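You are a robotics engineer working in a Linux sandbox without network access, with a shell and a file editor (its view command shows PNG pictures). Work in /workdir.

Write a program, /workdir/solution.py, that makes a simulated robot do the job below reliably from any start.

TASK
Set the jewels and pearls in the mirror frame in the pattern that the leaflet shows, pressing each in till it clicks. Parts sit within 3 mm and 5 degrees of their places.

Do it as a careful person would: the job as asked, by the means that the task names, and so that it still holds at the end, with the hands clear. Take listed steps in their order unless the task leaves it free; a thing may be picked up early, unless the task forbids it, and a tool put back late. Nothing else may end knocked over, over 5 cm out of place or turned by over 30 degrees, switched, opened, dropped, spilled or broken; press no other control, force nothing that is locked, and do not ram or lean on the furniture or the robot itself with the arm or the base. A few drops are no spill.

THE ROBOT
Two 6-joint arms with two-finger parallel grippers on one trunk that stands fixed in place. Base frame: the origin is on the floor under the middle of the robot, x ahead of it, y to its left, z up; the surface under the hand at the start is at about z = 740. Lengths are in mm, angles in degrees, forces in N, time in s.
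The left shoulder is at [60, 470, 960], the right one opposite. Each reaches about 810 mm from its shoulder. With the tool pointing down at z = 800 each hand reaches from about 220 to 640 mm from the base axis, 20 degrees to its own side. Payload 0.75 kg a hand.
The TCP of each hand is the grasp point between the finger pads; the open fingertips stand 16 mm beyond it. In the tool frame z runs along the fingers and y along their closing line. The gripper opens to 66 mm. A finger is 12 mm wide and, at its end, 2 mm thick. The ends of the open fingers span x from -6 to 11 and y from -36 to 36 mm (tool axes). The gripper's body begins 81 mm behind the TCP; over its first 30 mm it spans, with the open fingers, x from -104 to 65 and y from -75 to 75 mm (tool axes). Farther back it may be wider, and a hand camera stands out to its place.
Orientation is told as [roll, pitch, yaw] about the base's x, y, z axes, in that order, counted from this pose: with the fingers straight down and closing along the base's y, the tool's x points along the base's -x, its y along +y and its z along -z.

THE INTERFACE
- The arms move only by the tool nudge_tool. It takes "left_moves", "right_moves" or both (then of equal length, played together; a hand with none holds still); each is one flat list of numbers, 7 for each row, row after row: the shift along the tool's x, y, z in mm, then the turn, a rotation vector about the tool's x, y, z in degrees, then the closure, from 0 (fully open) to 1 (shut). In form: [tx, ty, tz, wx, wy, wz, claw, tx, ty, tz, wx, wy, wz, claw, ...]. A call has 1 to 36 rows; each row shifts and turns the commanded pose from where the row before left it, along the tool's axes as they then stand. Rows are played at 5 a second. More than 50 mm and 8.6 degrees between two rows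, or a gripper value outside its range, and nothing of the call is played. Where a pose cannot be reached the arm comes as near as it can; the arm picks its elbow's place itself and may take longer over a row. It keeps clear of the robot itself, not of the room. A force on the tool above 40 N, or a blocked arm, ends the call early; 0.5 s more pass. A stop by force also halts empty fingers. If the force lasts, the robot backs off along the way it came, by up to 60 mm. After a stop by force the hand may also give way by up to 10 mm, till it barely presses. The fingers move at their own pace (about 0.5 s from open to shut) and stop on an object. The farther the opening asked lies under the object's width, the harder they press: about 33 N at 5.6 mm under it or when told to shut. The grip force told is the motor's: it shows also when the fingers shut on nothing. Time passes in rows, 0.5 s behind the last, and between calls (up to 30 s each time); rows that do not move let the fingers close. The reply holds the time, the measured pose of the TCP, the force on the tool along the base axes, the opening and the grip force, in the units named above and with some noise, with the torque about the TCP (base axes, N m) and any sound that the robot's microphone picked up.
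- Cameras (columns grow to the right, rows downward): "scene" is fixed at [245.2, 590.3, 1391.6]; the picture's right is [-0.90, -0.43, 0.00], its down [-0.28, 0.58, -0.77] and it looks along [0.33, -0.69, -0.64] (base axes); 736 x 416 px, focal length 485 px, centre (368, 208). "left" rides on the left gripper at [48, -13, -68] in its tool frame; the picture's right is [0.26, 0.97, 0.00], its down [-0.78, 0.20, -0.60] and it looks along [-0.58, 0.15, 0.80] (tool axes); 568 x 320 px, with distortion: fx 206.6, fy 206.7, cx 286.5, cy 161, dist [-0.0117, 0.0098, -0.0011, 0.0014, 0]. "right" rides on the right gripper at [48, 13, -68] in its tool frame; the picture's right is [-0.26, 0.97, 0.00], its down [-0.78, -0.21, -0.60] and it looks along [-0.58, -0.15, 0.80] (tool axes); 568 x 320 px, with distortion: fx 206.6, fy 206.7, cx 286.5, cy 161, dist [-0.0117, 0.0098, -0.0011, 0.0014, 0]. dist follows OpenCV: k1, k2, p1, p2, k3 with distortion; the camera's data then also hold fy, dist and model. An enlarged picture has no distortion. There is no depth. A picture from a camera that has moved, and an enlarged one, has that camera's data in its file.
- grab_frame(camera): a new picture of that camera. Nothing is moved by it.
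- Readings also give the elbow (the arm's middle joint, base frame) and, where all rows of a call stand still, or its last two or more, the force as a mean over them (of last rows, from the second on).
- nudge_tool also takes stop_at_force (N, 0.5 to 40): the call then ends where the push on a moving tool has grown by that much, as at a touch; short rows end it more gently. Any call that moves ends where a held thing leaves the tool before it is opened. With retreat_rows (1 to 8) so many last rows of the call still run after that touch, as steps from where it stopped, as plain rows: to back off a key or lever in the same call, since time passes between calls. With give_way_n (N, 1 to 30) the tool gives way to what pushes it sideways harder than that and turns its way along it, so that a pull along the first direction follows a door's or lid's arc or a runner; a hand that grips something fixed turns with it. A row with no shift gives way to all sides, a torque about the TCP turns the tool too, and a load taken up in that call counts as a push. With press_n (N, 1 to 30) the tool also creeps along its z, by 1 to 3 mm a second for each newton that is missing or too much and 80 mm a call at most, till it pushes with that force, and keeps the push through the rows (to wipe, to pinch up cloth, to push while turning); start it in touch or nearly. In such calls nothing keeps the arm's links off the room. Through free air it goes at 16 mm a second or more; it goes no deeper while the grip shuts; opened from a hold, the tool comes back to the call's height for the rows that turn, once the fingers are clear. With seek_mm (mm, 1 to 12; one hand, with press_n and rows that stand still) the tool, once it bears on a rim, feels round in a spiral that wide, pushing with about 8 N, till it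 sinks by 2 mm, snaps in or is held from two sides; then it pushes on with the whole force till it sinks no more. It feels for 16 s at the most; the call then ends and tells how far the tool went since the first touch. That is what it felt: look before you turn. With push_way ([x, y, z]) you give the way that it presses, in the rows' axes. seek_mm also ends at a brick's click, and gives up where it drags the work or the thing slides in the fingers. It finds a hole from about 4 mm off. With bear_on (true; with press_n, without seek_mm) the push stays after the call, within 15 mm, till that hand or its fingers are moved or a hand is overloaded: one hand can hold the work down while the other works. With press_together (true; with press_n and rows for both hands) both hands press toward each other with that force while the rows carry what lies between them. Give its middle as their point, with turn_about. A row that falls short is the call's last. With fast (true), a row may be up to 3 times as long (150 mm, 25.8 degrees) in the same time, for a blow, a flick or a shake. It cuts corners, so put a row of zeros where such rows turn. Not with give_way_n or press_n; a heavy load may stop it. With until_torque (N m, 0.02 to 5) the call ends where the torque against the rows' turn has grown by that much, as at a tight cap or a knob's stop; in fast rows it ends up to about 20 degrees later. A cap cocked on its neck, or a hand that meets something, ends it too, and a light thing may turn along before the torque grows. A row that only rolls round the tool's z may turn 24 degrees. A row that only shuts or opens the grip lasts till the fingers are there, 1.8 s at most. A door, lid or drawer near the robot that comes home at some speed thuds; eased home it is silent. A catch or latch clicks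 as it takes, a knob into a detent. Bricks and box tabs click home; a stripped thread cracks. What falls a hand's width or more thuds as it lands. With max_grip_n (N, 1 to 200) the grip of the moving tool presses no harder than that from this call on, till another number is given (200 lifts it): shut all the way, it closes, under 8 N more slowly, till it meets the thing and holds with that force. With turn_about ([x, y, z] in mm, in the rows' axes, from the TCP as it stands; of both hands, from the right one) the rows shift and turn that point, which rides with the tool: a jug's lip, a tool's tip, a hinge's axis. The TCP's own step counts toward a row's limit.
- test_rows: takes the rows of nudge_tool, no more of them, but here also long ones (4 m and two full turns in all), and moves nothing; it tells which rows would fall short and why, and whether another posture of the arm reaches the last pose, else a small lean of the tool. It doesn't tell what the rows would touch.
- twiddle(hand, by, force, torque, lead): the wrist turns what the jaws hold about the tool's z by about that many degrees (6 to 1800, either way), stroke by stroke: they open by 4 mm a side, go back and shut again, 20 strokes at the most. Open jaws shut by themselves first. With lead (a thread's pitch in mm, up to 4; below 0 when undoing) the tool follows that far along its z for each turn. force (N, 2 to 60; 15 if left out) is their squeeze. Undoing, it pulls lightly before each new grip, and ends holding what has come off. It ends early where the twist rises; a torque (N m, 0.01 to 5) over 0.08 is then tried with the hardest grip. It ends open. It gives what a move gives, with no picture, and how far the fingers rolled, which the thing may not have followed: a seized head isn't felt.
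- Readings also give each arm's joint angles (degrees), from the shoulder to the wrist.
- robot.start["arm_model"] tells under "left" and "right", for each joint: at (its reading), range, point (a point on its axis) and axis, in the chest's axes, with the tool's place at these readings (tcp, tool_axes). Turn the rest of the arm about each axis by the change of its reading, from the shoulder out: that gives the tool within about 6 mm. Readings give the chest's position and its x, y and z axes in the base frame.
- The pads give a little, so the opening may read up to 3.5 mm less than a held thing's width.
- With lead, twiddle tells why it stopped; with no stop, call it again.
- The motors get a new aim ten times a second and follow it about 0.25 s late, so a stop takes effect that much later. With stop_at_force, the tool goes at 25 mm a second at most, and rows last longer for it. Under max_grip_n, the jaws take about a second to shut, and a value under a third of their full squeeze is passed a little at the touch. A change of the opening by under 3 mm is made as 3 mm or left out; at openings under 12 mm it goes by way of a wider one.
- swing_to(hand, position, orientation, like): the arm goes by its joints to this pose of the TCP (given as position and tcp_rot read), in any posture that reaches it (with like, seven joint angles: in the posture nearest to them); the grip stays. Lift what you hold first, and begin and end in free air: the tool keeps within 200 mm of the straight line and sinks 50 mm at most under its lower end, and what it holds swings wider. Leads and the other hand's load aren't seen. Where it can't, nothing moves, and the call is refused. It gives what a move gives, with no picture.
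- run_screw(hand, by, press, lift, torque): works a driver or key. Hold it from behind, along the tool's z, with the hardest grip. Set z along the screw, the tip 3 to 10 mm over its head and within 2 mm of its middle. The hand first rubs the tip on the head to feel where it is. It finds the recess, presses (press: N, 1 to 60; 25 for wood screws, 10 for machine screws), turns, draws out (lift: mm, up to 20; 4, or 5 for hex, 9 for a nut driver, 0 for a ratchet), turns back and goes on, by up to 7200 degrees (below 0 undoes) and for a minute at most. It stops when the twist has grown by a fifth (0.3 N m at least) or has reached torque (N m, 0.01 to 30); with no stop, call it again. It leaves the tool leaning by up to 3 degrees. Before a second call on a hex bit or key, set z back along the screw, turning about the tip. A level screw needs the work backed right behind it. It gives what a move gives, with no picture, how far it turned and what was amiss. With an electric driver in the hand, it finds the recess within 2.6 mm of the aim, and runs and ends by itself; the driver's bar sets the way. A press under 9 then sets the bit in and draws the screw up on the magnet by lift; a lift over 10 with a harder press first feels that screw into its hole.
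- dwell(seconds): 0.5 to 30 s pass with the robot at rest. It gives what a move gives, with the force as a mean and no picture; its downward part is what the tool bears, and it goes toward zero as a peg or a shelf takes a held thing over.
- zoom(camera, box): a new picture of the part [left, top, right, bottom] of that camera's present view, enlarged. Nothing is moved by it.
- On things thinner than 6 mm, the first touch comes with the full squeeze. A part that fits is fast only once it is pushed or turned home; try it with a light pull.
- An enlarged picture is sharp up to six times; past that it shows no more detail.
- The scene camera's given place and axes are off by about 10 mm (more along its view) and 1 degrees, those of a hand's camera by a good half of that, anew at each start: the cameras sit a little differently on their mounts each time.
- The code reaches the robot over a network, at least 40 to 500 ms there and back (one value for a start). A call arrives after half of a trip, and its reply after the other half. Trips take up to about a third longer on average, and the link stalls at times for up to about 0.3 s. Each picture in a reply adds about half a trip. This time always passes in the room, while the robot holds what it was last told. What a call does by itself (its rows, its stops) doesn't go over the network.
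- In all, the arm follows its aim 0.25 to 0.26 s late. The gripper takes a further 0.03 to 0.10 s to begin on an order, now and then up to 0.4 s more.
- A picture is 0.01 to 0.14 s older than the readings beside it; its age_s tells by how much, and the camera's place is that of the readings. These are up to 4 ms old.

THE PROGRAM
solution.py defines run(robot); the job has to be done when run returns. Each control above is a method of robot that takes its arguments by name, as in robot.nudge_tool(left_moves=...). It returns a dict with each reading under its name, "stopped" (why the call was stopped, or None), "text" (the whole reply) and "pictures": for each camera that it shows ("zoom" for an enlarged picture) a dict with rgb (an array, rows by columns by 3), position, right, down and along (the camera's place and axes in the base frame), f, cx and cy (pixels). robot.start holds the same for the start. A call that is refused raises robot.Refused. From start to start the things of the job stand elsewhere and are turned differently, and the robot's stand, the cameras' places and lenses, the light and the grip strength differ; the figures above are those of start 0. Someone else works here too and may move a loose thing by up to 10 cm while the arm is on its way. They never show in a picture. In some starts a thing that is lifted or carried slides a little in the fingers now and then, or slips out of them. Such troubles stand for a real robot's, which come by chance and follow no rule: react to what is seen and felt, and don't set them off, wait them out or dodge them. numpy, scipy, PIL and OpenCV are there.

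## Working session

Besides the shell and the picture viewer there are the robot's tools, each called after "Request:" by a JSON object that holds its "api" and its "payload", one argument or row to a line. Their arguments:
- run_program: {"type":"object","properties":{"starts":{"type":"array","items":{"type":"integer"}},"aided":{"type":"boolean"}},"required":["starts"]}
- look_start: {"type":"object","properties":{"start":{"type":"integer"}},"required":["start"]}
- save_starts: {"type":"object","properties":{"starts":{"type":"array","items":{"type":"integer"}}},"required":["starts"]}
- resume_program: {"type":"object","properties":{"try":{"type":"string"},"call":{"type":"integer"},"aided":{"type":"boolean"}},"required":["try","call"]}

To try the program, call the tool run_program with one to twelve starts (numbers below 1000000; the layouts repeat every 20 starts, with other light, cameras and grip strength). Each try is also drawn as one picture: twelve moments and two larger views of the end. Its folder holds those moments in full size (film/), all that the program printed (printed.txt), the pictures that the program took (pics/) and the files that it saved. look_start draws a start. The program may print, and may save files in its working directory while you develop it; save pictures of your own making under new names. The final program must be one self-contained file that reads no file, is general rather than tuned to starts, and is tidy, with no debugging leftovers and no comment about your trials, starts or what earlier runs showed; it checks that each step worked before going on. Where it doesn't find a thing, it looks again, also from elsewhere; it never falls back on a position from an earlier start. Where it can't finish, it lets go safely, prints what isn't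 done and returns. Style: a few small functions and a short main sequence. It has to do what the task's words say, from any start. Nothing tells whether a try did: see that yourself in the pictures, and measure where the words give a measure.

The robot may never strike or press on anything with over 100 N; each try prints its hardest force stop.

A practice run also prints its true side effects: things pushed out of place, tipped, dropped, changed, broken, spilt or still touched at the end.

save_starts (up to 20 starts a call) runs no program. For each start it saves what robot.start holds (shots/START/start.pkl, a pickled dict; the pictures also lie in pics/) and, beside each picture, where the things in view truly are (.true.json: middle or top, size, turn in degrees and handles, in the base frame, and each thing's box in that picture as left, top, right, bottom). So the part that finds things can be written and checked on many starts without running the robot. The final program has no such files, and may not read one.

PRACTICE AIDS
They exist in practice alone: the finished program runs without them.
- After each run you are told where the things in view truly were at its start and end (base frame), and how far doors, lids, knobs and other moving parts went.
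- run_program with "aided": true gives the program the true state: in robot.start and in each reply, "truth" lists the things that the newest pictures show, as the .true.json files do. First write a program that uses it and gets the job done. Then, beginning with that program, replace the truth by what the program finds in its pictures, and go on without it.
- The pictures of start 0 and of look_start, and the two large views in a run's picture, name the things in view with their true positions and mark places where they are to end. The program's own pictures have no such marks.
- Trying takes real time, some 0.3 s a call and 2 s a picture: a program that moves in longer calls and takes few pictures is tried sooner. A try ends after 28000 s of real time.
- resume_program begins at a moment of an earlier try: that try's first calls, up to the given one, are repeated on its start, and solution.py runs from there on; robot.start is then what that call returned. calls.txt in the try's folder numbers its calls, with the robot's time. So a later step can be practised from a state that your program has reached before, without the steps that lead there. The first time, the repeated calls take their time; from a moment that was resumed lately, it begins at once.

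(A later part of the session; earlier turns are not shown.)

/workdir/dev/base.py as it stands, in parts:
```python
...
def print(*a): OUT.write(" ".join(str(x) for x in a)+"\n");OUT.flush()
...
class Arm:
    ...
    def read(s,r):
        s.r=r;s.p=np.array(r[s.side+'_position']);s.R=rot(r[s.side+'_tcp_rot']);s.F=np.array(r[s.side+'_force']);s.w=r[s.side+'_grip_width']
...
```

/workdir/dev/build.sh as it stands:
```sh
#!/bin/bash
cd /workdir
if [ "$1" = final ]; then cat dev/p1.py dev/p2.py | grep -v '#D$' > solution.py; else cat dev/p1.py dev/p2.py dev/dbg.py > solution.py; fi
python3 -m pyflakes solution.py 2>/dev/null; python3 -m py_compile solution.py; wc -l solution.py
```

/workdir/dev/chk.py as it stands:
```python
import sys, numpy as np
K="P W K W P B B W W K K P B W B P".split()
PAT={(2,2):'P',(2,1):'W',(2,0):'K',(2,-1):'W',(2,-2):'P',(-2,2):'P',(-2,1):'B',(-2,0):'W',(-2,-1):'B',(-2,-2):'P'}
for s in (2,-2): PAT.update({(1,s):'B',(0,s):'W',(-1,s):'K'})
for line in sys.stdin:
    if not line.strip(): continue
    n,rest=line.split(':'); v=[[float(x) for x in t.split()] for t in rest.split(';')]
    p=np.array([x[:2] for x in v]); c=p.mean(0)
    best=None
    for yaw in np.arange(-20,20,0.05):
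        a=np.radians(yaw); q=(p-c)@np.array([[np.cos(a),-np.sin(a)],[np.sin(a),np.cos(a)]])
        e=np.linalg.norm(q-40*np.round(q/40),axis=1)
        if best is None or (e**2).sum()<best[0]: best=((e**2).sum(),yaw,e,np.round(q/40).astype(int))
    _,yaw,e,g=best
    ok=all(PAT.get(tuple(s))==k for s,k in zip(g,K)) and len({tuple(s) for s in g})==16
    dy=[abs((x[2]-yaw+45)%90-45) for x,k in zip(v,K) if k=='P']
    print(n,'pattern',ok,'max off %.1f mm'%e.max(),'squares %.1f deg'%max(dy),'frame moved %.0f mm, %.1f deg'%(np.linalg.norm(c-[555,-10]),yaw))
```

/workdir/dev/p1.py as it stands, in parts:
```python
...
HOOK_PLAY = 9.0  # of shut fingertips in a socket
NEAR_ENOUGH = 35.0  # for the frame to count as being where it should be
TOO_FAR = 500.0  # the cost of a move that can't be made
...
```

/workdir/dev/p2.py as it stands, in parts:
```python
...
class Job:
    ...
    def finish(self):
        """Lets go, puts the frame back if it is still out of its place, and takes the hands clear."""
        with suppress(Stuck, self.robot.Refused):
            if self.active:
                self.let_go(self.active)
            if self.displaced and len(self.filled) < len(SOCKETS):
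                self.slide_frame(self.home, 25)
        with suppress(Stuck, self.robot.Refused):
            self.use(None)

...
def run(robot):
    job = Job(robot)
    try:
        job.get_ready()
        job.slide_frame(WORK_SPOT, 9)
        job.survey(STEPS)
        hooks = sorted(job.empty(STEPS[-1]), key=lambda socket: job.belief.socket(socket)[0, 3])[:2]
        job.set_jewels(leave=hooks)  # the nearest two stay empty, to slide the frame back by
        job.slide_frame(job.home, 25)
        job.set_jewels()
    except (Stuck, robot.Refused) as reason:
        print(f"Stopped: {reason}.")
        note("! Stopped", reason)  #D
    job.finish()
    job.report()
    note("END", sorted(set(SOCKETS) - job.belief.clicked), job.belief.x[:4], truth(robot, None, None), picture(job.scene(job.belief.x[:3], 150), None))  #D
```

```bash
cd /workdir && sed -i 's/self.slide_frame(self.home, 25)/self.slide_frame(self.home, BACK_HOME)/; s/job.slide_frame(job.home, 25)/job.slide_frame(job.home, BACK_HOME)/' dev/p2.py && sed -i 's/^NEAR_ENOUGH = 35.0  # for the frame to count as being where it should be/BACK_HOME = 30.0  # how near the frame is pushed back to where it stood\nNEAR_ENOUGH = 35.0  # for a frame that slides no farther to count as being where it should be/' dev/p1.py && dev/build.sh final && grep -nE 'note\(|trace|truth|#D|picture\(|open\(' solution.py; awk 'length>120{print FILENAME": "FNR}' solution.py; python3 - <<'E'
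import ast,re
s=open('/workdir/solution.py').read()
t=ast.parse(s)
names=[n.name for n in ast.walk(t) if isinstance(n,(ast.FunctionDef,ast.ClassDef))]
for n in t.body:
    if isinstance(n,ast.Assign):
        names+=[x.id for x in ast.walk(n.targets[0]) if isinstance(x,ast.Name)]
    if isinstance(n,(ast.Import,ast.ImportFrom)):
        names+=[a.asname or a.name for a in n.names]
print([n for n in names if len(re.findall(r'\b'+n+r'\b',s))<2])
E
cp solution.py dev/solution_final_031.py
```

```text
1355 solution.py
['run']
```

Request:
{"api": "run_program", "payload": {
  "starts": [217,218,219,220,221,222,223,224,225,226,227,228],
  "aided": false
}}

```text
start 217: the program ran to its end; ended at 943 s after 739 calls; force stops 0; side effects: none; picture: runs/031_start217/film.png
truly, at the start (base frame, mm): square purple jewel middle [485.0, 215.0, 758.0], turned -90.0 degrees; dome pearl middle [615.0, -235.0, 759.0], turned -90.0 degrees; round pink jewel middle [485.0, 275.0, 758.0], turned -90.0 degrees; dome pearl middle [615.0, 275.0, 759.0], turned -90.0 degrees; square purple jewel middle [550.0, 155.0, 758.0], turned -90.0 degrees; round blue jewel middle [550.0, -175.0, 758.0], turned -90.0 degrees; round blue jewel middle [485.0, 155.0, 758.0], turned -90.0 degrees; dome pearl middle [550.0, 275.0, 759.0], turned -90.0 degrees; dome pearl middle [550.0, 215.0, 759.0], turned -90.0 degrees; round pink jewel middle [550.0, -295.0, 758.0], turned -90.0 degrees; round pink jewel middle [485.0, -295.0, 758.0], turned -90.0 degrees; square purple jewel middle [615.0, -295.0, 758.0], turned -90.0 degrees; round blue jewel middle [550.0, -235.0, 758.0], turned -90.0 degrees; dome pearl middle [615.0, 155.0, 759.0], turned -90.0 degrees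; round blue jewel middle [485.0, -235.0, 758.0], turned -90.0 degrees; square purple jewel middle [615.0, 215.0, 758.0], turned -90.0 degrees
truly, at the end (base frame, mm): square purple jewel middle [464.0, 42.0, 769.0], turned -172.0 degrees; dome pearl middle [639.0, -55.0, 770.0], turned -90.0 degrees; round pink jewel middle [504.0, 48.0, 769.0], turned -108.0 degrees; dome pearl middle [628.0, 24.0, 770.0], turned -111.0 degrees; square purple jewel middle [486.0, -116.0, 769.0], turned -172.0 degrees; round blue jewel middle [604.0, -100.0, 769.0], turned -78.0 degrees; round blue jewel middle [583.0, 58.0, 769.0], turned -85.0 degrees; dome pearl middle [475.0, -37.0, 770.0], turned -121.0 degrees; dome pearl middle [543.0, 53.0, 770.0], turned -103.0 degrees; round pink jewel middle [633.0, -15.0, 769.0], turned -111.0 degrees; round pink jewel middle [525.0, -111.0, 769.0], turned -62.0 degrees; square purple jewel middle [644.0, -95.0, 769.0], turned -82.0 degrees; round blue jewel middle [480.0, -77.0, 769.0], turned -72.0 degrees; dome pearl middle [565.0, -106.0, 770.0], turned -79.0 degrees; round blue jewel middle [469.0, 3.0, 769.0], turned -70.0 degrees; square purple jewel middle [623.0, 64.0, 769.0], turned -82.0 degrees
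Every jewel has clicked in its place.

start 218: the program ran to its end; ended at 950 s after 671 calls; force stops 0; side effects: none; picture: runs/031_start218/film.png
truly, at the start (base frame, mm): square purple jewel middle [485.0, 215.0, 758.0], turned -90.0 degrees; dome pearl middle [615.0, -235.0, 759.0], turned -90.0 degrees; round pink jewel middle [485.0, 275.0, 758.0], turned -90.0 degrees; dome pearl middle [615.0, 275.0, 759.0], turned -90.0 degrees; square purple jewel middle [550.0, 155.0, 758.0], turned -90.0 degrees; round blue jewel middle [550.0, -175.0, 758.0], turned -90.0 degrees; round blue jewel middle [485.0, 155.0, 758.0], turned -90.0 degrees; dome pearl middle [550.0, 275.0, 759.0], turned -90.0 degrees; dome pearl middle [550.0, 215.0, 759.0], turned -90.0 degrees; round pink jewel middle [550.0, -295.0, 758.0], turned -90.0 degrees; round pink jewel middle [485.0, -295.0, 758.0], turned -90.0 degrees; square purple jewel middle [615.0, -295.0, 758.0], turned -90.0 degrees; round blue jewel middle [550.0, -235.0, 758.0], turned -90.0 degrees; dome pearl middle [615.0, 155.0, 759.0], turned -90.0 degrees; round blue jewel middle [485.0, -235.0, 758.0], turned -90.0 degrees; square purple jewel middle [615.0, 215.0, 758.0], turned -90.0 degrees
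truly, at the end (base frame, mm): square purple jewel middle [459.0, 49.0, 769.0], turned -176.0 degrees; dome pearl middle [626.0, -61.0, 770.0], turned -68.0 degrees; round pink jewel middle [499.0, 51.0, 769.0], turned -110.0 degrees; dome pearl middle [621.0, 19.0, 770.0], turned -110.0 degrees; square purple jewel middle [619.0, 58.0, 769.0], turned -86.0 degrees; round blue jewel middle [589.0, -104.0, 769.0], turned -80.0 degrees; round blue jewel middle [579.0, 56.0, 769.0], turned -92.0 degrees; dome pearl middle [464.0, -31.0, 770.0], turned -123.0 degrees; dome pearl middle [539.0, 53.0, 770.0], turned -105.0 degrees; round pink jewel middle [624.0, -21.0, 769.0], turned -112.0 degrees; round pink jewel middle [509.0, -109.0, 769.0], turned -65.0 degrees; square purple jewel middle [629.0, -101.0, 769.0], turned -86.0 degrees; round blue jewel middle [466.0, -71.0, 769.0], turned -70.0 degrees; dome pearl middle [549.0, -106.0, 770.0], turned -81.0 degrees; round blue jewel middle [461.0, 9.0, 769.0], turned -68.0 degrees; square purple jewel middle [469.0, -111.0, 769.0], turned -176.0 degrees
Every jewel has clicked in its place.

start 219: the program ran to its end; ended at 1056 s after 735 calls; force stops 0; side effects: none; picture: runs/031_start219/film.png
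truly, at the start (base frame, mm): square purple jewel middle [485.0, 215.0, 758.0], turned -90.0 degrees; dome pearl middle [615.0, -235.0, 759.0], turned -90.0 degrees; round pink jewel middle [485.0, 275.0, 758.0], turned -90.0 degrees; dome pearl middle [615.0, 275.0, 759.0], turned -90.0 degrees; square purple jewel middle [550.0, 155.0, 758.0], turned -90.0 degrees; round blue jewel middle [550.0, -175.0, 758.0], turned -90.0 degrees; round blue jewel middle [485.0, 155.0, 758.0], turned -90.0 degrees; dome pearl middle [550.0, 275.0, 759.0], turned -90.0 degrees; dome pearl middle [550.0, 215.0, 759.0], turned -90.0 degrees; round pink jewel middle [550.0, -295.0, 758.0], turned -90.0 degrees; round pink jewel middle [485.0, -295.0, 758.0], turned -90.0 degrees; square purple jewel middle [615.0, -295.0, 758.0], turned -90.0 degrees; round blue jewel middle [550.0, -235.0, 758.0], turned -90.0 degrees; dome pearl middle [615.0, 155.0, 759.0], turned -90.0 degrees; round blue jewel middle [485.0, -235.0, 758.0], turned -90.0 degrees; square purple jewel middle [615.0, 215.0, 758.0], turned -90.0 degrees
truly, at the end (base frame, mm): square purple jewel middle [471.0, 54.0, 769.0], turned -173.0 degrees; dome pearl middle [643.0, -47.0, 770.0], turned -86.0 degrees; round pink jewel middle [511.0, 59.0, 769.0], turned -106.0 degrees; dome pearl middle [634.0, 32.0, 770.0], turned -107.0 degrees; square purple jewel middle [488.0, -105.0, 769.0], turned -174.0 degrees; round blue jewel middle [608.0, -92.0, 769.0], turned -78.0 degrees; round blue jewel middle [590.0, 68.0, 769.0], turned -87.0 degrees; dome pearl middle [480.0, -25.0, 770.0], turned -120.0 degrees; dome pearl middle [550.0, 63.0, 770.0], turned -101.0 degrees; round pink jewel middle [639.0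, -8.0, 769.0], turned -91.0 degrees; round pink jewel middle [528.0, -100.0, 769.0], turned -62.0 degrees; square purple jewel middle [647.0, -87.0, 769.0], turned -83.0 degrees; round blue jewel middle [475.0, 15.0, 769.0], turned -65.0 degrees; dome pearl middle [568.0, -96.0, 770.0], turned -77.0 degrees; round blue jewel middle [484.0, -65.0, 769.0], turned -76.0 degrees; square purple jewel middle [630.0, 72.0, 769.0], turned -83.0 degrees
Every jewel has clicked in its place.

start 220: the program ran to its end; ended at 1115 s after 712 calls; force stops 0; side effects: none; picture: runs/031_start220/film.png
truly, at the start (base frame, mm): square purple jewel middle [485.0, 215.0, 758.0], turned -90.0 degrees; dome pearl middle [615.0, -235.0, 759.0], turned -90.0 degrees; round pink jewel middle [485.0, 275.0, 758.0], turned -90.0 degrees; dome pearl middle [615.0, 275.0, 759.0], turned -90.0 degrees; square purple jewel middle [550.0, 155.0, 758.0], turned -90.0 degrees; round blue jewel middle [550.0, -175.0, 758.0], turned -90.0 degrees; round blue jewel middle [485.0, 155.0, 758.0], turned -90.0 degrees; dome pearl middle [550.0, 275.0, 759.0], turned -90.0 degrees; dome pearl middle [550.0, 215.0, 759.0], turned -90.0 degrees; round pink jewel middle [550.0, -295.0, 758.0], turned -90.0 degrees; round pink jewel middle [485.0, -295.0, 758.0], turned -90.0 degrees; square purple jewel middle [615.0, -295.0, 758.0], turned -90.0 degrees; round blue jewel middle [550.0, -235.0, 758.0], turned -90.0 degrees; dome pearl middle [615.0, 155.0, 759.0], turned -90.0 degrees; round blue jewel middle [485.0, -235.0, 758.0], turned -90.0 degrees; square purple jewel middle [615.0, 215.0, 758.0], turned -90.0 degrees
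truly, at the end (base frame, mm): square purple jewel middle [456.0, 51.0, 769.0], turned -174.0 degrees; dome pearl middle [628.0, -53.0, 770.0], turned -71.0 degrees; round pink jewel middle [496.0, 55.0, 769.0], turned -109.0 degrees; dome pearl middle [620.0, 27.0, 770.0], turned -108.0 degrees; square purple jewel middle [616.0, 67.0, 769.0], turned -84.0 degrees; round blue jewel middle [460.0, 11.0, 769.0], turned -55.0 degrees; round blue jewel middle [576.0, 63.0, 769.0], turned -90.0 degrees; dome pearl middle [465.0, -29.0, 770.0], turned -120.0 degrees; dome pearl middle [536.0, 59.0, 770.0], turned -103.0 degrees; round pink jewel middle [624.0, -13.0, 769.0], turned -110.0 degrees; round pink jewel middle [512.0, -105.0, 769.0], turned -65.0 degrees; square purple jewel middle [632.0, -92.0, 769.0], turned -84.0 degrees; round blue jewel middle [592.0, -96.0, 769.0], turned -66.0 degrees; dome pearl middle [552.0, -101.0, 770.0], turned -94.0 degrees; round blue jewel middle [469.0, -69.0, 769.0], turned -74.0 degrees; square purple jewel middle [473.0, -109.0, 769.0], turned -176.0 degrees
Every jewel has clicked in its place.

start 221: the program ran to its end; ended at 1076 s after 643 calls; force stops 0; side effects: none; picture: runs/031_start221/film.png
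truly, at the start (base frame, mm): square purple jewel middle [485.0, 215.0, 758.0], turned -90.0 degrees; dome pearl middle [615.0, -235.0, 759.0], turned -90.0 degrees; round pink jewel middle [485.0, 275.0, 758.0], turned -90.0 degrees; dome pearl middle [615.0, 275.0, 759.0], turned -90.0 degrees; square purple jewel middle [550.0, 155.0, 758.0], turned -90.0 degrees; round blue jewel middle [550.0, -175.0, 758.0], turned -90.0 degrees; round blue jewel middle [485.0, 155.0, 758.0], turned -90.0 degrees; dome pearl middle [550.0, 275.0, 759.0], turned -90.0 degrees; dome pearl middle [550.0, 215.0, 759.0], turned -90.0 degrees; round pink jewel middle [550.0, -295.0, 758.0], turned -90.0 degrees; round pink jewel middle [485.0, -295.0, 758.0], turned -90.0 degrees; square purple jewel middle [615.0, -295.0, 758.0], turned -90.0 degrees; round blue jewel middle [550.0, -235.0, 758.0], turned -90.0 degrees; dome pearl middle [615.0, 155.0, 759.0], turned -90.0 degrees; round blue jewel middle [485.0, -235.0, 758.0], turned -90.0 degrees; square purple jewel middle [615.0, 215.0, 758.0], turned -90.0 degrees
truly, at the end (base frame, mm): square purple jewel middle [475.0, 57.0, 769.0], turned -175.0 degrees; dome pearl middle [644.0, -48.0, 770.0], turned -100.0 degrees; round pink jewel middle [515.0, 61.0, 769.0], turned -108.0 degrees; dome pearl middle [638.0, 31.0, 770.0], turned -109.0 degrees; square purple jewel middle [634.0, 71.0, 769.0], turned -84.0 degrees; round blue jewel middle [478.0, 18.0, 769.0], turned -72.0 degrees; round blue jewel middle [594.0, 68.0, 769.0], turned -90.0 degrees; dome pearl middle [482.0, -22.0, 770.0], turned -120.0 degrees; dome pearl middle [554.0, 64.0, 770.0], turned -103.0 degrees; round pink jewel middle [641.0, -9.0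, 769.0], turned -111.0 degrees; round pink jewel middle [528.0, -99.0, 769.0], turned -66.0 degrees; square purple jewel middle [648.0, -88.0, 769.0], turned -85.0 degrees; round blue jewel middle [485.0, -62.0, 769.0], turned -41.0 degrees; dome pearl middle [568.0, -95.0, 770.0], turned -80.0 degrees; round blue jewel middle [608.0, -92.0, 769.0], turned -78.0 degrees; square purple jewel middle [488.0, -102.0, 769.0], turned -175.0 degrees
Every jewel has clicked in its place.

start 222: the program ran to its end; ended at 1165 s after 723 calls; force stops 0; side effects: none; picture: runs/031_start222/film.png
truly, at the start (base frame, mm): square purple jewel middle [485.0, 215.0, 758.0], turned -90.0 degrees; dome pearl middle [615.0, -235.0, 759.0], turned -90.0 degrees; round pink jewel middle [485.0, 275.0, 758.0], turned -90.0 degrees; dome pearl middle [615.0, 275.0, 759.0], turned -90.0 degrees; square purple jewel middle [550.0, 155.0, 758.0], turned -90.0 degrees; round blue jewel middle [550.0, -175.0, 758.0], turned -90.0 degrees; round blue jewel middle [485.0, 155.0, 758.0], turned -90.0 degrees; dome pearl middle [550.0, 275.0, 759.0], turned -90.0 degrees; dome pearl middle [550.0, 215.0, 759.0], turned -90.0 degrees; round pink jewel middle [550.0, -295.0, 758.0], turned -90.0 degrees; round pink jewel middle [485.0, -295.0, 758.0], turned -90.0 degrees; square purple jewel middle [615.0, -295.0, 758.0], turned -90.0 degrees; round blue jewel middle [550.0, -235.0, 758.0], turned -90.0 degrees; dome pearl middle [615.0, 155.0, 759.0], turned -90.0 degrees; round blue jewel middle [485.0, -235.0, 758.0], turned -90.0 degrees; square purple jewel middle [615.0, 215.0, 758.0], turned -90.0 degrees
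truly, at the end (base frame, mm): square purple jewel middle [466.0, 52.0, 769.0], turned -177.0 degrees; dome pearl middle [632.0, -59.0, 770.0], turned -69.0 degrees; round pink jewel middle [506.0, 54.0, 769.0], turned -109.0 degrees; dome pearl middle [628.0, 21.0, 770.0], turned -125.0 degrees; square purple jewel middle [475.0, -108.0, 769.0], turned -177.0 degrees; round blue jewel middle [468.0, 12.0, 769.0], turned -71.0 degrees; round blue jewel middle [586.0, 58.0, 769.0], turned -99.0 degrees; dome pearl middle [470.0, -28.0, 770.0], turned -120.0 degrees; dome pearl middle [546.0, 56.0, 770.0], turned -103.0 degrees; round pink jewel middle [515.0, -106.0, 769.0], turned -63.0 degrees; round pink jewel middle [630.0, -19.0, 769.0], turned -115.0 degrees; square purple jewel middle [634.0, -99.0, 769.0], turned -87.0 degrees; round blue jewel middle [594.0, -101.0, 769.0], turned -74.0 degrees; dome pearl middle [555.0, -104.0, 770.0], turned -80.0 degrees; round blue jewel middle [472.0, -68.0, 769.0], turned -73.0 degrees; square purple jewel middle [626.0, 61.0, 769.0], turned -87.0 degrees
Every jewel has clicked in its place.

start 223: the program ran to its end; ended at 954 s after 752 calls; force stops 1, the hardest at 40 N; side effects: none; picture: runs/031_start223/film.png
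truly, at the start (base frame, mm): square purple jewel middle [485.0, 215.0, 758.0], turned -90.0 degrees; dome pearl middle [615.0, -235.0, 759.0], turned -90.0 degrees; round pink jewel middle [485.0, 275.0, 758.0], turned -90.0 degrees; dome pearl middle [615.0, 275.0, 759.0], turned -90.0 degrees; square purple jewel middle [550.0, 155.0, 758.0], turned -90.0 degrees; round blue jewel middle [550.0, -175.0, 758.0], turned -90.0 degrees; round blue jewel middle [485.0, 155.0, 758.0], turned -90.0 degrees; dome pearl middle [550.0, 275.0, 759.0], turned -90.0 degrees; dome pearl middle [550.0, 215.0, 759.0], turned -90.0 degrees; round pink jewel middle [550.0, -295.0, 758.0], turned -90.0 degrees; round pink jewel middle [485.0, -295.0, 758.0], turned -90.0 degrees; square purple jewel middle [615.0, -295.0, 758.0], turned -90.0 degrees; round blue jewel middle [550.0, -235.0, 758.0], turned -90.0 degrees; dome pearl middle [615.0, 155.0, 759.0], turned -90.0 degrees; round blue jewel middle [485.0, -235.0, 758.0], turned -90.0 degrees; square purple jewel middle [615.0, 215.0, 758.0], turned -90.0 degrees
truly, at the end (base frame, mm): square purple jewel middle [444.0, 39.0, 769.0], turned -172.0 degrees; dome pearl middle [618.0, -60.0, 770.0], turned -70.0 degrees; round pink jewel middle [484.0, 44.0, 769.0], turned -111.0 degrees; dome pearl middle [608.0, 19.0, 770.0], turned -110.0 degrees; square purple jewel middle [464.0, -120.0, 769.0], turned -174.0 degrees; round blue jewel middle [459.0, -80.0, 769.0], turned -77.0 degrees; round blue jewel middle [563.0, 54.0, 769.0], turned -92.0 degrees; dome pearl middle [454.0, -40.0, 770.0], turned -127.0 degrees; dome pearl middle [523.0, 49.0, 770.0], turned -105.0 degrees; round pink jewel middle [613.0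, -20.0, 769.0], turned -95.0 degrees; round pink jewel middle [504.0, -115.0, 769.0], turned -65.0 degrees; square purple jewel middle [623.0, -100.0, 769.0], turned -83.0 degrees; round blue jewel middle [583.0, -105.0, 769.0], turned -73.0 degrees; dome pearl middle [543.0, -110.0, 770.0], turned -81.0 degrees; round blue jewel middle [449.0, -1.0, 769.0], turned -69.0 degrees; square purple jewel middle [603.0, 59.0, 769.0], turned -83.0 degrees
Every jewel has clicked in its place.

start 224: the program ran to its end; ended at 1059 s after 717 calls; force stops 0; side effects: none; picture: runs/031_start224/film.png
truly, at the start (base frame, mm): square purple jewel middle [485.0, 215.0, 758.0], turned -90.0 degrees; dome pearl middle [615.0, -235.0, 759.0], turned -90.0 degrees; round pink jewel middle [485.0, 275.0, 758.0], turned -90.0 degrees; dome pearl middle [615.0, 275.0, 759.0], turned -90.0 degrees; square purple jewel middle [550.0, 155.0, 758.0], turned -90.0 degrees; round blue jewel middle [550.0, -175.0, 758.0], turned -90.0 degrees; round blue jewel middle [485.0, 155.0, 758.0], turned -90.0 degrees; dome pearl middle [550.0, 275.0, 759.0], turned -90.0 degrees; dome pearl middle [550.0, 215.0, 759.0], turned -90.0 degrees; round pink jewel middle [550.0, -295.0, 758.0], turned -90.0 degrees; round pink jewel middle [485.0, -295.0, 758.0], turned -90.0 degrees; square purple jewel middle [615.0, -295.0, 758.0], turned -90.0 degrees; round blue jewel middle [550.0, -235.0, 758.0], turned -90.0 degrees; dome pearl middle [615.0, 155.0, 759.0], turned -90.0 degrees; round blue jewel middle [485.0, -235.0, 758.0], turned -90.0 degrees; square purple jewel middle [615.0, 215.0, 758.0], turned -90.0 degrees
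truly, at the end (base frame, mm): square purple jewel middle [464.0, 57.0, 769.0], turned -179.0 degrees; dome pearl middle [625.0, -61.0, 770.0], turned -70.0 degrees; round pink jewel middle [504.0, 58.0, 769.0], turned -112.0 degrees; dome pearl middle [625.0, 19.0, 770.0], turned -112.0 degrees; square purple jewel middle [624.0, 59.0, 769.0], turned -89.0 degrees; round blue jewel middle [586.0, -102.0, 769.0], turned -82.0 degrees; round blue jewel middle [584.0, 58.0, 769.0], turned -93.0 degrees; dome pearl middle [544.0, 58.0, 770.0], turned -112.0 degrees; dome pearl middle [465.0, -23.0, 770.0], turned -117.0 degrees; round pink jewel middle [625.0, -21.0, 769.0], turned -113.0 degrees; round pink jewel middle [506.0, -102.0, 769.0], turned -64.0 degrees; square purple jewel middle [626.0, -101.0, 769.0], turned -89.0 degrees; round blue jewel middle [465.0, 17.0, 769.0], turned -63.0 degrees; dome pearl middle [546.0, -102.0, 770.0], turned -83.0 degrees; round blue jewel middle [465.0, -63.0, 769.0], turned -74.0 degrees; square purple jewel middle [466.0, -103.0, 769.0], turned -179.0 degrees
Every jewel has clicked in its place.

start 225: the program ran to its end; ended at 878 s after 676 calls; force stops 0; side effects: none; picture: runs/031_start225/film.png
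truly, at the start (base frame, mm): square purple jewel middle [485.0, 215.0, 758.0], turned -90.0 degrees; dome pearl middle [615.0, -235.0, 759.0], turned -90.0 degrees; round pink jewel middle [485.0, 275.0, 758.0], turned -90.0 degrees; dome pearl middle [615.0, 275.0, 759.0], turned -90.0 degrees; square purple jewel middle [550.0, 155.0, 758.0], turned -90.0 degrees; round blue jewel middle [550.0, -175.0, 758.0], turned -90.0 degrees; round blue jewel middle [485.0, 155.0, 758.0], turned -90.0 degrees; dome pearl middle [550.0, 275.0, 759.0], turned -90.0 degrees; dome pearl middle [550.0, 215.0, 759.0], turned -90.0 degrees; round pink jewel middle [550.0, -295.0, 758.0], turned -90.0 degrees; round pink jewel middle [485.0, -295.0, 758.0], turned -90.0 degrees; square purple jewel middle [615.0, -295.0, 758.0], turned -90.0 degrees; round blue jewel middle [550.0, -235.0, 758.0], turned -90.0 degrees; dome pearl middle [615.0, 155.0, 759.0], turned -90.0 degrees; round blue jewel middle [485.0, -235.0, 758.0], turned -90.0 degrees; square purple jewel middle [615.0, 215.0, 758.0], turned -90.0 degrees
truly, at the end (base frame, mm): square purple jewel middle [615.0, 64.0, 769.0], turned -85.0 degrees; dome pearl middle [626.0, -55.0, 770.0], turned -70.0 degrees; round pink jewel middle [495.0, 53.0, 769.0], turned -110.0 degrees; dome pearl middle [550.0, -102.0, 770.0], turned -92.0 degrees; square purple jewel middle [456.0, 49.0, 769.0], turned -174.0 degrees; round blue jewel middle [590.0, -99.0, 769.0], turned -79.0 degrees; round blue jewel middle [575.0, 61.0, 769.0], turned -90.0 degrees; dome pearl middle [463.0, -30.0, 770.0], turned -121.0 degrees; dome pearl middle [535.0, 57.0, 770.0], turned -104.0 degrees; round pink jewel middle [622.0,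 -15.0, 769.0], turned -112.0 degrees; round pink jewel middle [510.0, -106.0, 769.0], turned -65.0 degrees; square purple jewel middle [630.0, -95.0, 769.0], turned -85.0 degrees; round blue jewel middle [467.0, -70.0, 769.0], turned -70.0 degrees; dome pearl middle [619.0, 24.0, 770.0], turned -99.0 degrees; round blue jewel middle [459.0, 10.0, 769.0], turned -69.0 degrees; square purple jewel middle [471.0, -110.0, 769.0], turned -175.0 degrees
Every jewel has clicked in its place.

start 226: the program ran to its end; ended at 814 s after 639 calls; force stops 0; side effects: none; picture: runs/031_start226/film.png
truly, at the start (base frame, mm): square purple jewel middle [485.0, 215.0, 758.0], turned -90.0 degrees; dome pearl middle [615.0, -235.0, 759.0], turned -90.0 degrees; round pink jewel middle [485.0, 275.0, 758.0], turned -90.0 degrees; dome pearl middle [615.0, 275.0, 759.0], turned -90.0 degrees; square purple jewel middle [550.0, 155.0, 758.0], turned -90.0 degrees; round blue jewel middle [550.0, -175.0, 758.0], turned -90.0 degrees; round blue jewel middle [485.0, 155.0, 758.0], turned -90.0 degrees; dome pearl middle [550.0, 275.0, 759.0], turned -90.0 degrees; dome pearl middle [550.0, 215.0, 759.0], turned -90.0 degrees; round pink jewel middle [550.0, -295.0, 758.0], turned -90.0 degrees; round pink jewel middle [485.0, -295.0, 758.0], turned -90.0 degrees; square purple jewel middle [615.0, -295.0, 758.0], turned -90.0 degrees; round blue jewel middle [550.0, -235.0, 758.0], turned -90.0 degrees; dome pearl middle [615.0, 155.0, 759.0], turned -90.0 degrees; round blue jewel middle [485.0, -235.0, 758.0], turned -90.0 degrees; square purple jewel middle [615.0, 215.0, 758.0], turned -90.0 degrees
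truly, at the end (base frame, mm): square purple jewel middle [463.0, 47.0, 769.0], turned -173.0 degrees; dome pearl middle [636.0, -53.0, 770.0], turned -70.0 degrees; round pink jewel middle [503.0, 52.0, 769.0], turned -108.0 degrees; dome pearl middle [627.0, 26.0, 770.0], turned -109.0 degrees; square purple jewel middle [622.0, 66.0, 769.0], turned -82.0 degrees; round blue jewel middle [601.0, -98.0, 769.0], turned -96.0 degrees; round blue jewel middle [582.0, 61.0, 769.0], turned -90.0 degrees; dome pearl middle [472.0, -33.0, 770.0], turned -120.0 degrees; dome pearl middle [542.0, 56.0, 770.0], turned -102.0 degrees; round pink jewel middle [631.0, -14.0, 769.0], turned -111.0 degrees; round pink jewel middle [522.0, -107.0, 769.0], turned -63.0 degrees; square purple jewel middle [641.0, -93.0, 768.0], turned -85.0 degrees; round blue jewel middle [477.0, -72.0, 769.0], turned -71.0 degrees; dome pearl middle [561.0, -103.0, 770.0], turned -80.0 degrees; round blue jewel middle [468.0, 7.0, 769.0], turned -69.0 degrees; square purple jewel middle [482.0, -112.0, 769.0], turned -176.0 degrees
Every jewel has clicked in its place.

start 227: the program ran to its end; ended at 914 s after 694 calls; force stops 0; side effects: none; picture: runs/031_start227/film.png
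truly, at the start (base frame, mm): square purple jewel middle [485.0, 215.0, 758.0], turned -90.0 degrees; dome pearl middle [615.0, -235.0, 759.0], turned -90.0 degrees; round pink jewel middle [485.0, 275.0, 758.0], turned -90.0 degrees; dome pearl middle [615.0, 275.0, 759.0], turned -90.0 degrees; square purple jewel middle [550.0, 155.0, 758.0], turned -90.0 degrees; round blue jewel middle [550.0, -175.0, 758.0], turned -90.0 degrees; round blue jewel middle [485.0, 155.0, 758.0], turned -90.0 degrees; dome pearl middle [550.0, 275.0, 759.0], turned -90.0 degrees; dome pearl middle [550.0, 215.0, 759.0], turned -90.0 degrees; round pink jewel middle [550.0, -295.0, 758.0], turned -90.0 degrees; round pink jewel middle [485.0, -295.0, 758.0], turned -90.0 degrees; square purple jewel middle [615.0, -295.0, 758.0], turned -90.0 degrees; round blue jewel middle [550.0, -235.0, 758.0], turned -90.0 degrees; dome pearl middle [615.0, 155.0, 759.0], turned -90.0 degrees; round blue jewel middle [485.0, -235.0, 758.0], turned -90.0 degrees; square purple jewel middle [615.0, 215.0, 758.0], turned -90.0 degrees
truly, at the end (base frame, mm): square purple jewel middle [451.0, 41.0, 769.0], turned -174.0 degrees; dome pearl middle [620.0, -64.0, 770.0], turned -68.0 degrees; round pink jewel middle [490.0, 45.0, 769.0], turned -111.0 degrees; dome pearl middle [613.0, 15.0, 770.0], turned -110.0 degrees; square purple jewel middle [610.0, 55.0, 769.0], turned -85.0 degrees; round blue jewel middle [461.0, -78.0, 769.0], turned -77.0 degrees; round blue jewel middle [570.0, 52.0, 769.0], turned -91.0 degrees; dome pearl middle [530.0, 48.0, 770.0], turned -111.0 degrees; dome pearl middle [458.0, -38.0, 770.0], turned -116.0 degrees; round pink jewel middle [617.0, -25.0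, 769.0], turned -112.0 degrees; round pink jewel middle [504.0, -115.0, 769.0], turned -64.0 degrees; square purple jewel middle [624.0, -104.0, 769.0], turned -85.0 degrees; round blue jewel middle [584.0, -108.0, 769.0], turned -75.0 degrees; dome pearl middle [544.0, -111.0, 770.0], turned -81.0 degrees; round blue jewel middle [454.0, 1.0, 769.0], turned -69.0 degrees; square purple jewel middle [464.0, -118.0, 769.0], turned -175.0 degrees
Every jewel has clicked in its place.

start 228: the program ran to its end; ended at 897 s after 679 calls; force stops 0; side effects: none; picture: runs/031_start228/film.png
truly, at the start (base frame, mm): square purple jewel middle [485.0, 215.0, 758.0], turned -90.0 degrees; dome pearl middle [615.0, -235.0, 759.0], turned -90.0 degrees; round pink jewel middle [485.0, 275.0, 758.0], turned -90.0 degrees; dome pearl middle [615.0, 275.0, 759.0], turned -90.0 degrees; square purple jewel middle [550.0, 155.0, 758.0], turned -90.0 degrees; round blue jewel middle [550.0, -175.0, 758.0], turned -90.0 degrees; round blue jewel middle [485.0, 155.0, 758.0], turned -90.0 degrees; dome pearl middle [550.0, 275.0, 759.0], turned -90.0 degrees; dome pearl middle [550.0, 215.0, 759.0], turned -90.0 degrees; round pink jewel middle [550.0, -295.0, 758.0], turned -90.0 degrees; round pink jewel middle [485.0, -295.0, 758.0], turned -90.0 degrees; square purple jewel middle [615.0, -295.0, 758.0], turned -90.0 degrees; round blue jewel middle [550.0, -235.0, 758.0], turned -90.0 degrees; dome pearl middle [615.0, 155.0, 759.0], turned -90.0 degrees; round blue jewel middle [485.0, -235.0, 758.0], turned -90.0 degrees; square purple jewel middle [615.0, 215.0, 758.0], turned -90.0 degrees
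truly, at the end (base frame, mm): square purple jewel middle [452.0, 52.0, 769.0], turned -177.0 degrees; dome pearl middle [616.0, -63.0, 770.0], turned -58.0 degrees; round pink jewel middle [492.0, 53.0, 769.0], turned -112.0 degrees; dome pearl middle [613.0, 17.0, 770.0], turned -127.0 degrees; square purple jewel middle [612.0, 57.0, 769.0], turned -88.0 degrees; round blue jewel middle [577.0, -104.0, 769.0], turned -82.0 degrees; round blue jewel middle [572.0, 56.0, 769.0], turned -93.0 degrees; dome pearl middle [532.0, 54.0, 770.0], turned -112.0 degrees; dome pearl middle [454.0, -28.0, 770.0], turned -117.0 degrees; round pink jewel middle [614.0, -23.0, 769.0], turned -112.0 degrees; round pink jewel middle [497.0, -107.0, 769.0], turned -67.0 degrees; square purple jewel middle [617.0, -103.0, 769.0], turned -88.0 degrees; round blue jewel middle [456.0, -68.0, 769.0], turned -70.0 degrees; dome pearl middle [537.0, -106.0, 770.0], turned -82.0 degrees; round blue jewel middle [453.0, 12.0, 769.0], turned -68.0 degrees; square purple jewel middle [457.0, -108.0, 769.0], turned -176.0 degrees
Every jewel has clicked in its place.
```

```bash
cd /workdir && python3 dev/chk.py <<'E'
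217:464 42 -172;639 -55;504 48;628 24;486 -116 -172;604 -100;583 58;475 -37;543 53;633 -15;525 -111;644 -95 -82;480 -77;565 -106;469 3;623 64 -82
218:459 49 -176;626 -61;499 51;621 19;619 58 -86;589 -104;579 56;464 -31;539 53;624 -21;509 -109;629 -101 -86;466 -71;549 -106;461 9;469 -111 -176
219:471 54 -173;643 -47;511 59;634 32;488 -105 -174;608 -92;590 68;480 -25;550 63;639 -8;528 -100;647 -87 -83;475 15;568 -96;484 -65;630 72 -83
220:456 51 -174;628 -53;496 55;620 27;616 67 -84;460 11;576 63;465 -29;536 59;624 -13;512 -105;632 -92 -84;592 -96;552 -101;469 -69;473 -109 -176
221:475 57 -175;644 -48;515 61;638 31;634 71 -84;478 18;594 68;482 -22;554 64;641 -9;528 -99;648 -88 -85;485 -62;568 -95;608 -92;488 -102 -175
222:466 52 -177;632 -59;506 54;628 21;475 -108 -177;468 12;586 58;470 -28;546 56;515 -106;630 -19;634 -99 -87;594 -101;555 -104;472 -68;626 61 -87
223:444 39 -172;618 -60;484 44;608 19;464 -120 -174;459 -80;563 54;454 -40;523 49;613 -20;504 -115;623 -100 -83;583 -105;543 -110;449 -1;603 59 -83
224:464 57 -179;625 -61;504 58;625 19;624 59 -89;586 -102;584 58;544 58;465 -23;625 -21;506 -102;626 -101 -89;465 17;546 -102;465 -63;466 -103 -179
225:615 64 -85;626 -55;495 53;550 -102;456 49 -174;590 -99;575 61;463 -30;535 57;622 -15;510 -106;630 -95 -85;467 -70;619 24;459 10;471 -110 -175
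226:463 47 -173;636 -53;503 52;627 26;622 66 -82;601 -98;582 61;472 -33;542 56;631 -14;522 -107;641 -93 -85;477 -72;561 -103;468 7;482 -112 -176
227:451 41 -174;620 -64;490 45;613 15;610 55 -85;461 -78;570 52;530 48;458 -38;617 -25;504 -115;624 -104 -85;584 -108;544 -111;454 1;464 -118 -175
228:452 52 -177;616 -63;492 53;613 17;612 57 -88;577 -104;572 56;532 54;454 -28;614 -23;497 -107;617 -103 -88;456 -68;537 -106;453 12;457 -108 -176
E
ls runs/031_start223; grep -n -i -E "stop|force" runs/031_start223/calls.txt | head; tail -5 runs/031_start223/calls.txt
```

```text
217 pattern True max off 0.6 mm squares 0.3 deg frame moved 16 mm, 7.7 deg
218 pattern True max off 0.6 mm squares 0.4 deg frame moved 20 mm, 3.6 deg
219 pattern True max off 0.6 mm squares 0.7 deg frame moved 8 mm, 6.3 deg
220 pattern True max off 0.7 mm squares 1.8 deg frame moved 15 mm, 5.8 deg
221 pattern True max off 0.6 mm squares 1.1 deg frame moved 8 mm, 4.9 deg
222 pattern True max off 0.6 mm squares 0.2 deg frame moved 14 mm, 3.2 deg
223 pattern True max off 0.5 mm squares 1.2 deg frame moved 30 mm, 7.2 deg
224 pattern True max off 0.5 mm squares 0.3 deg frame moved 16 mm, 0.7 deg
225 pattern True max off 0.7 mm squares 0.6 deg frame moved 18 mm, 5.4 deg
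226 pattern True max off 0.6 mm squares 2.8 deg frame moved 13 mm, 6.8 deg
227 pattern True max off 0.7 mm squares 1.0 deg frame moved 28 mm, 5.0 deg
228 pattern True max off 0.5 mm squares 2.2 deg frame moved 26 mm, 1.8 deg
calls.txt
film
film.png
pics
printed.txt
solution.py
748 947.9 s nudge_tool
749 949.3 s nudge_tool
750 950.1 s nudge_tool
751 951.2 s nudge_tool
752 953.8 s nudge_tool
```

View /workdir/runs/031_start223/film.png

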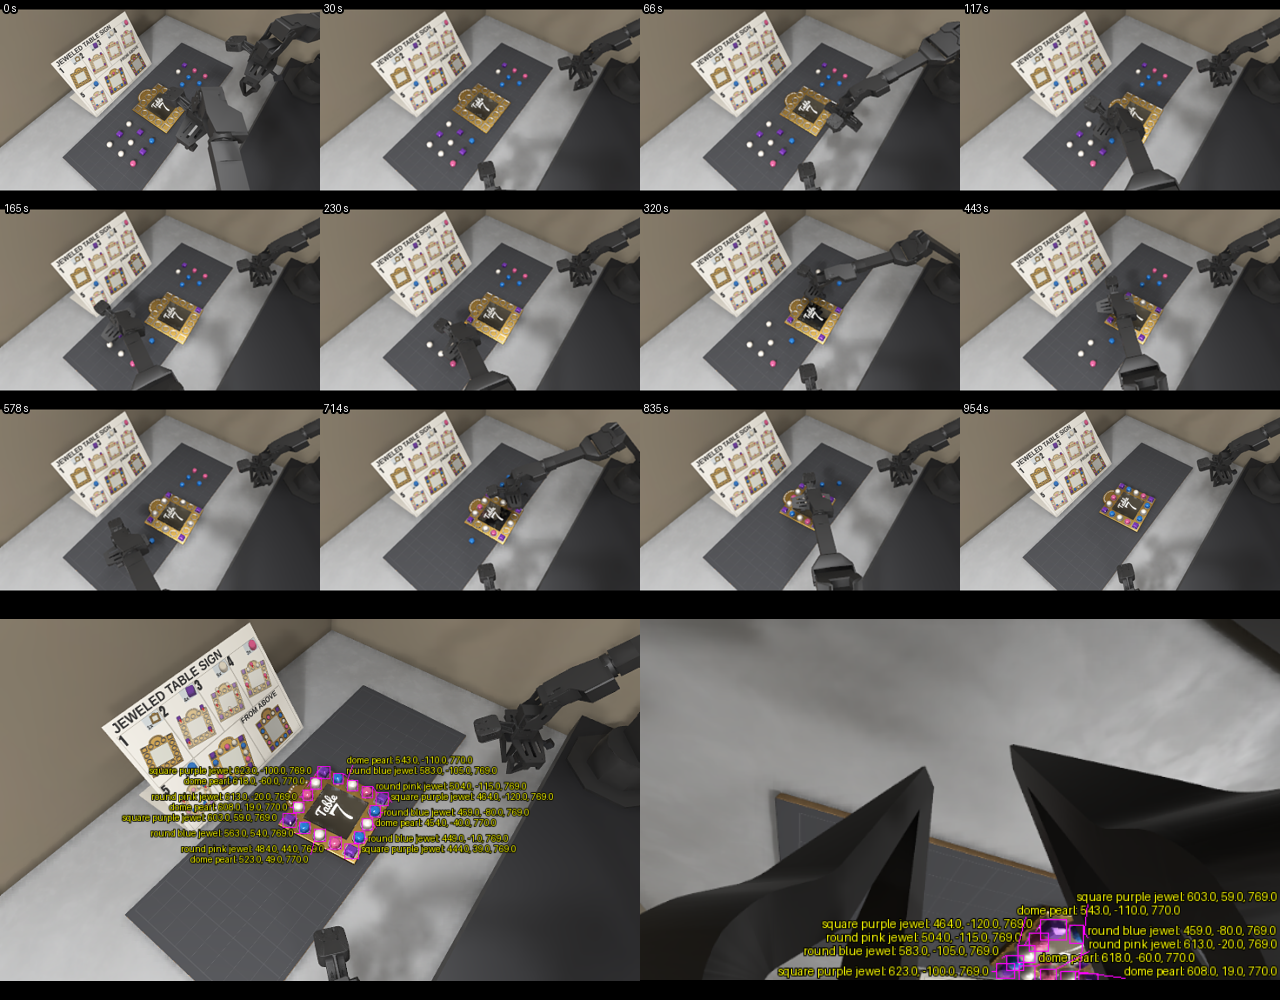

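```bash
cd /workdir; cmp solution.py dev/solution_final_031.py && echo same
```

```text
same
```

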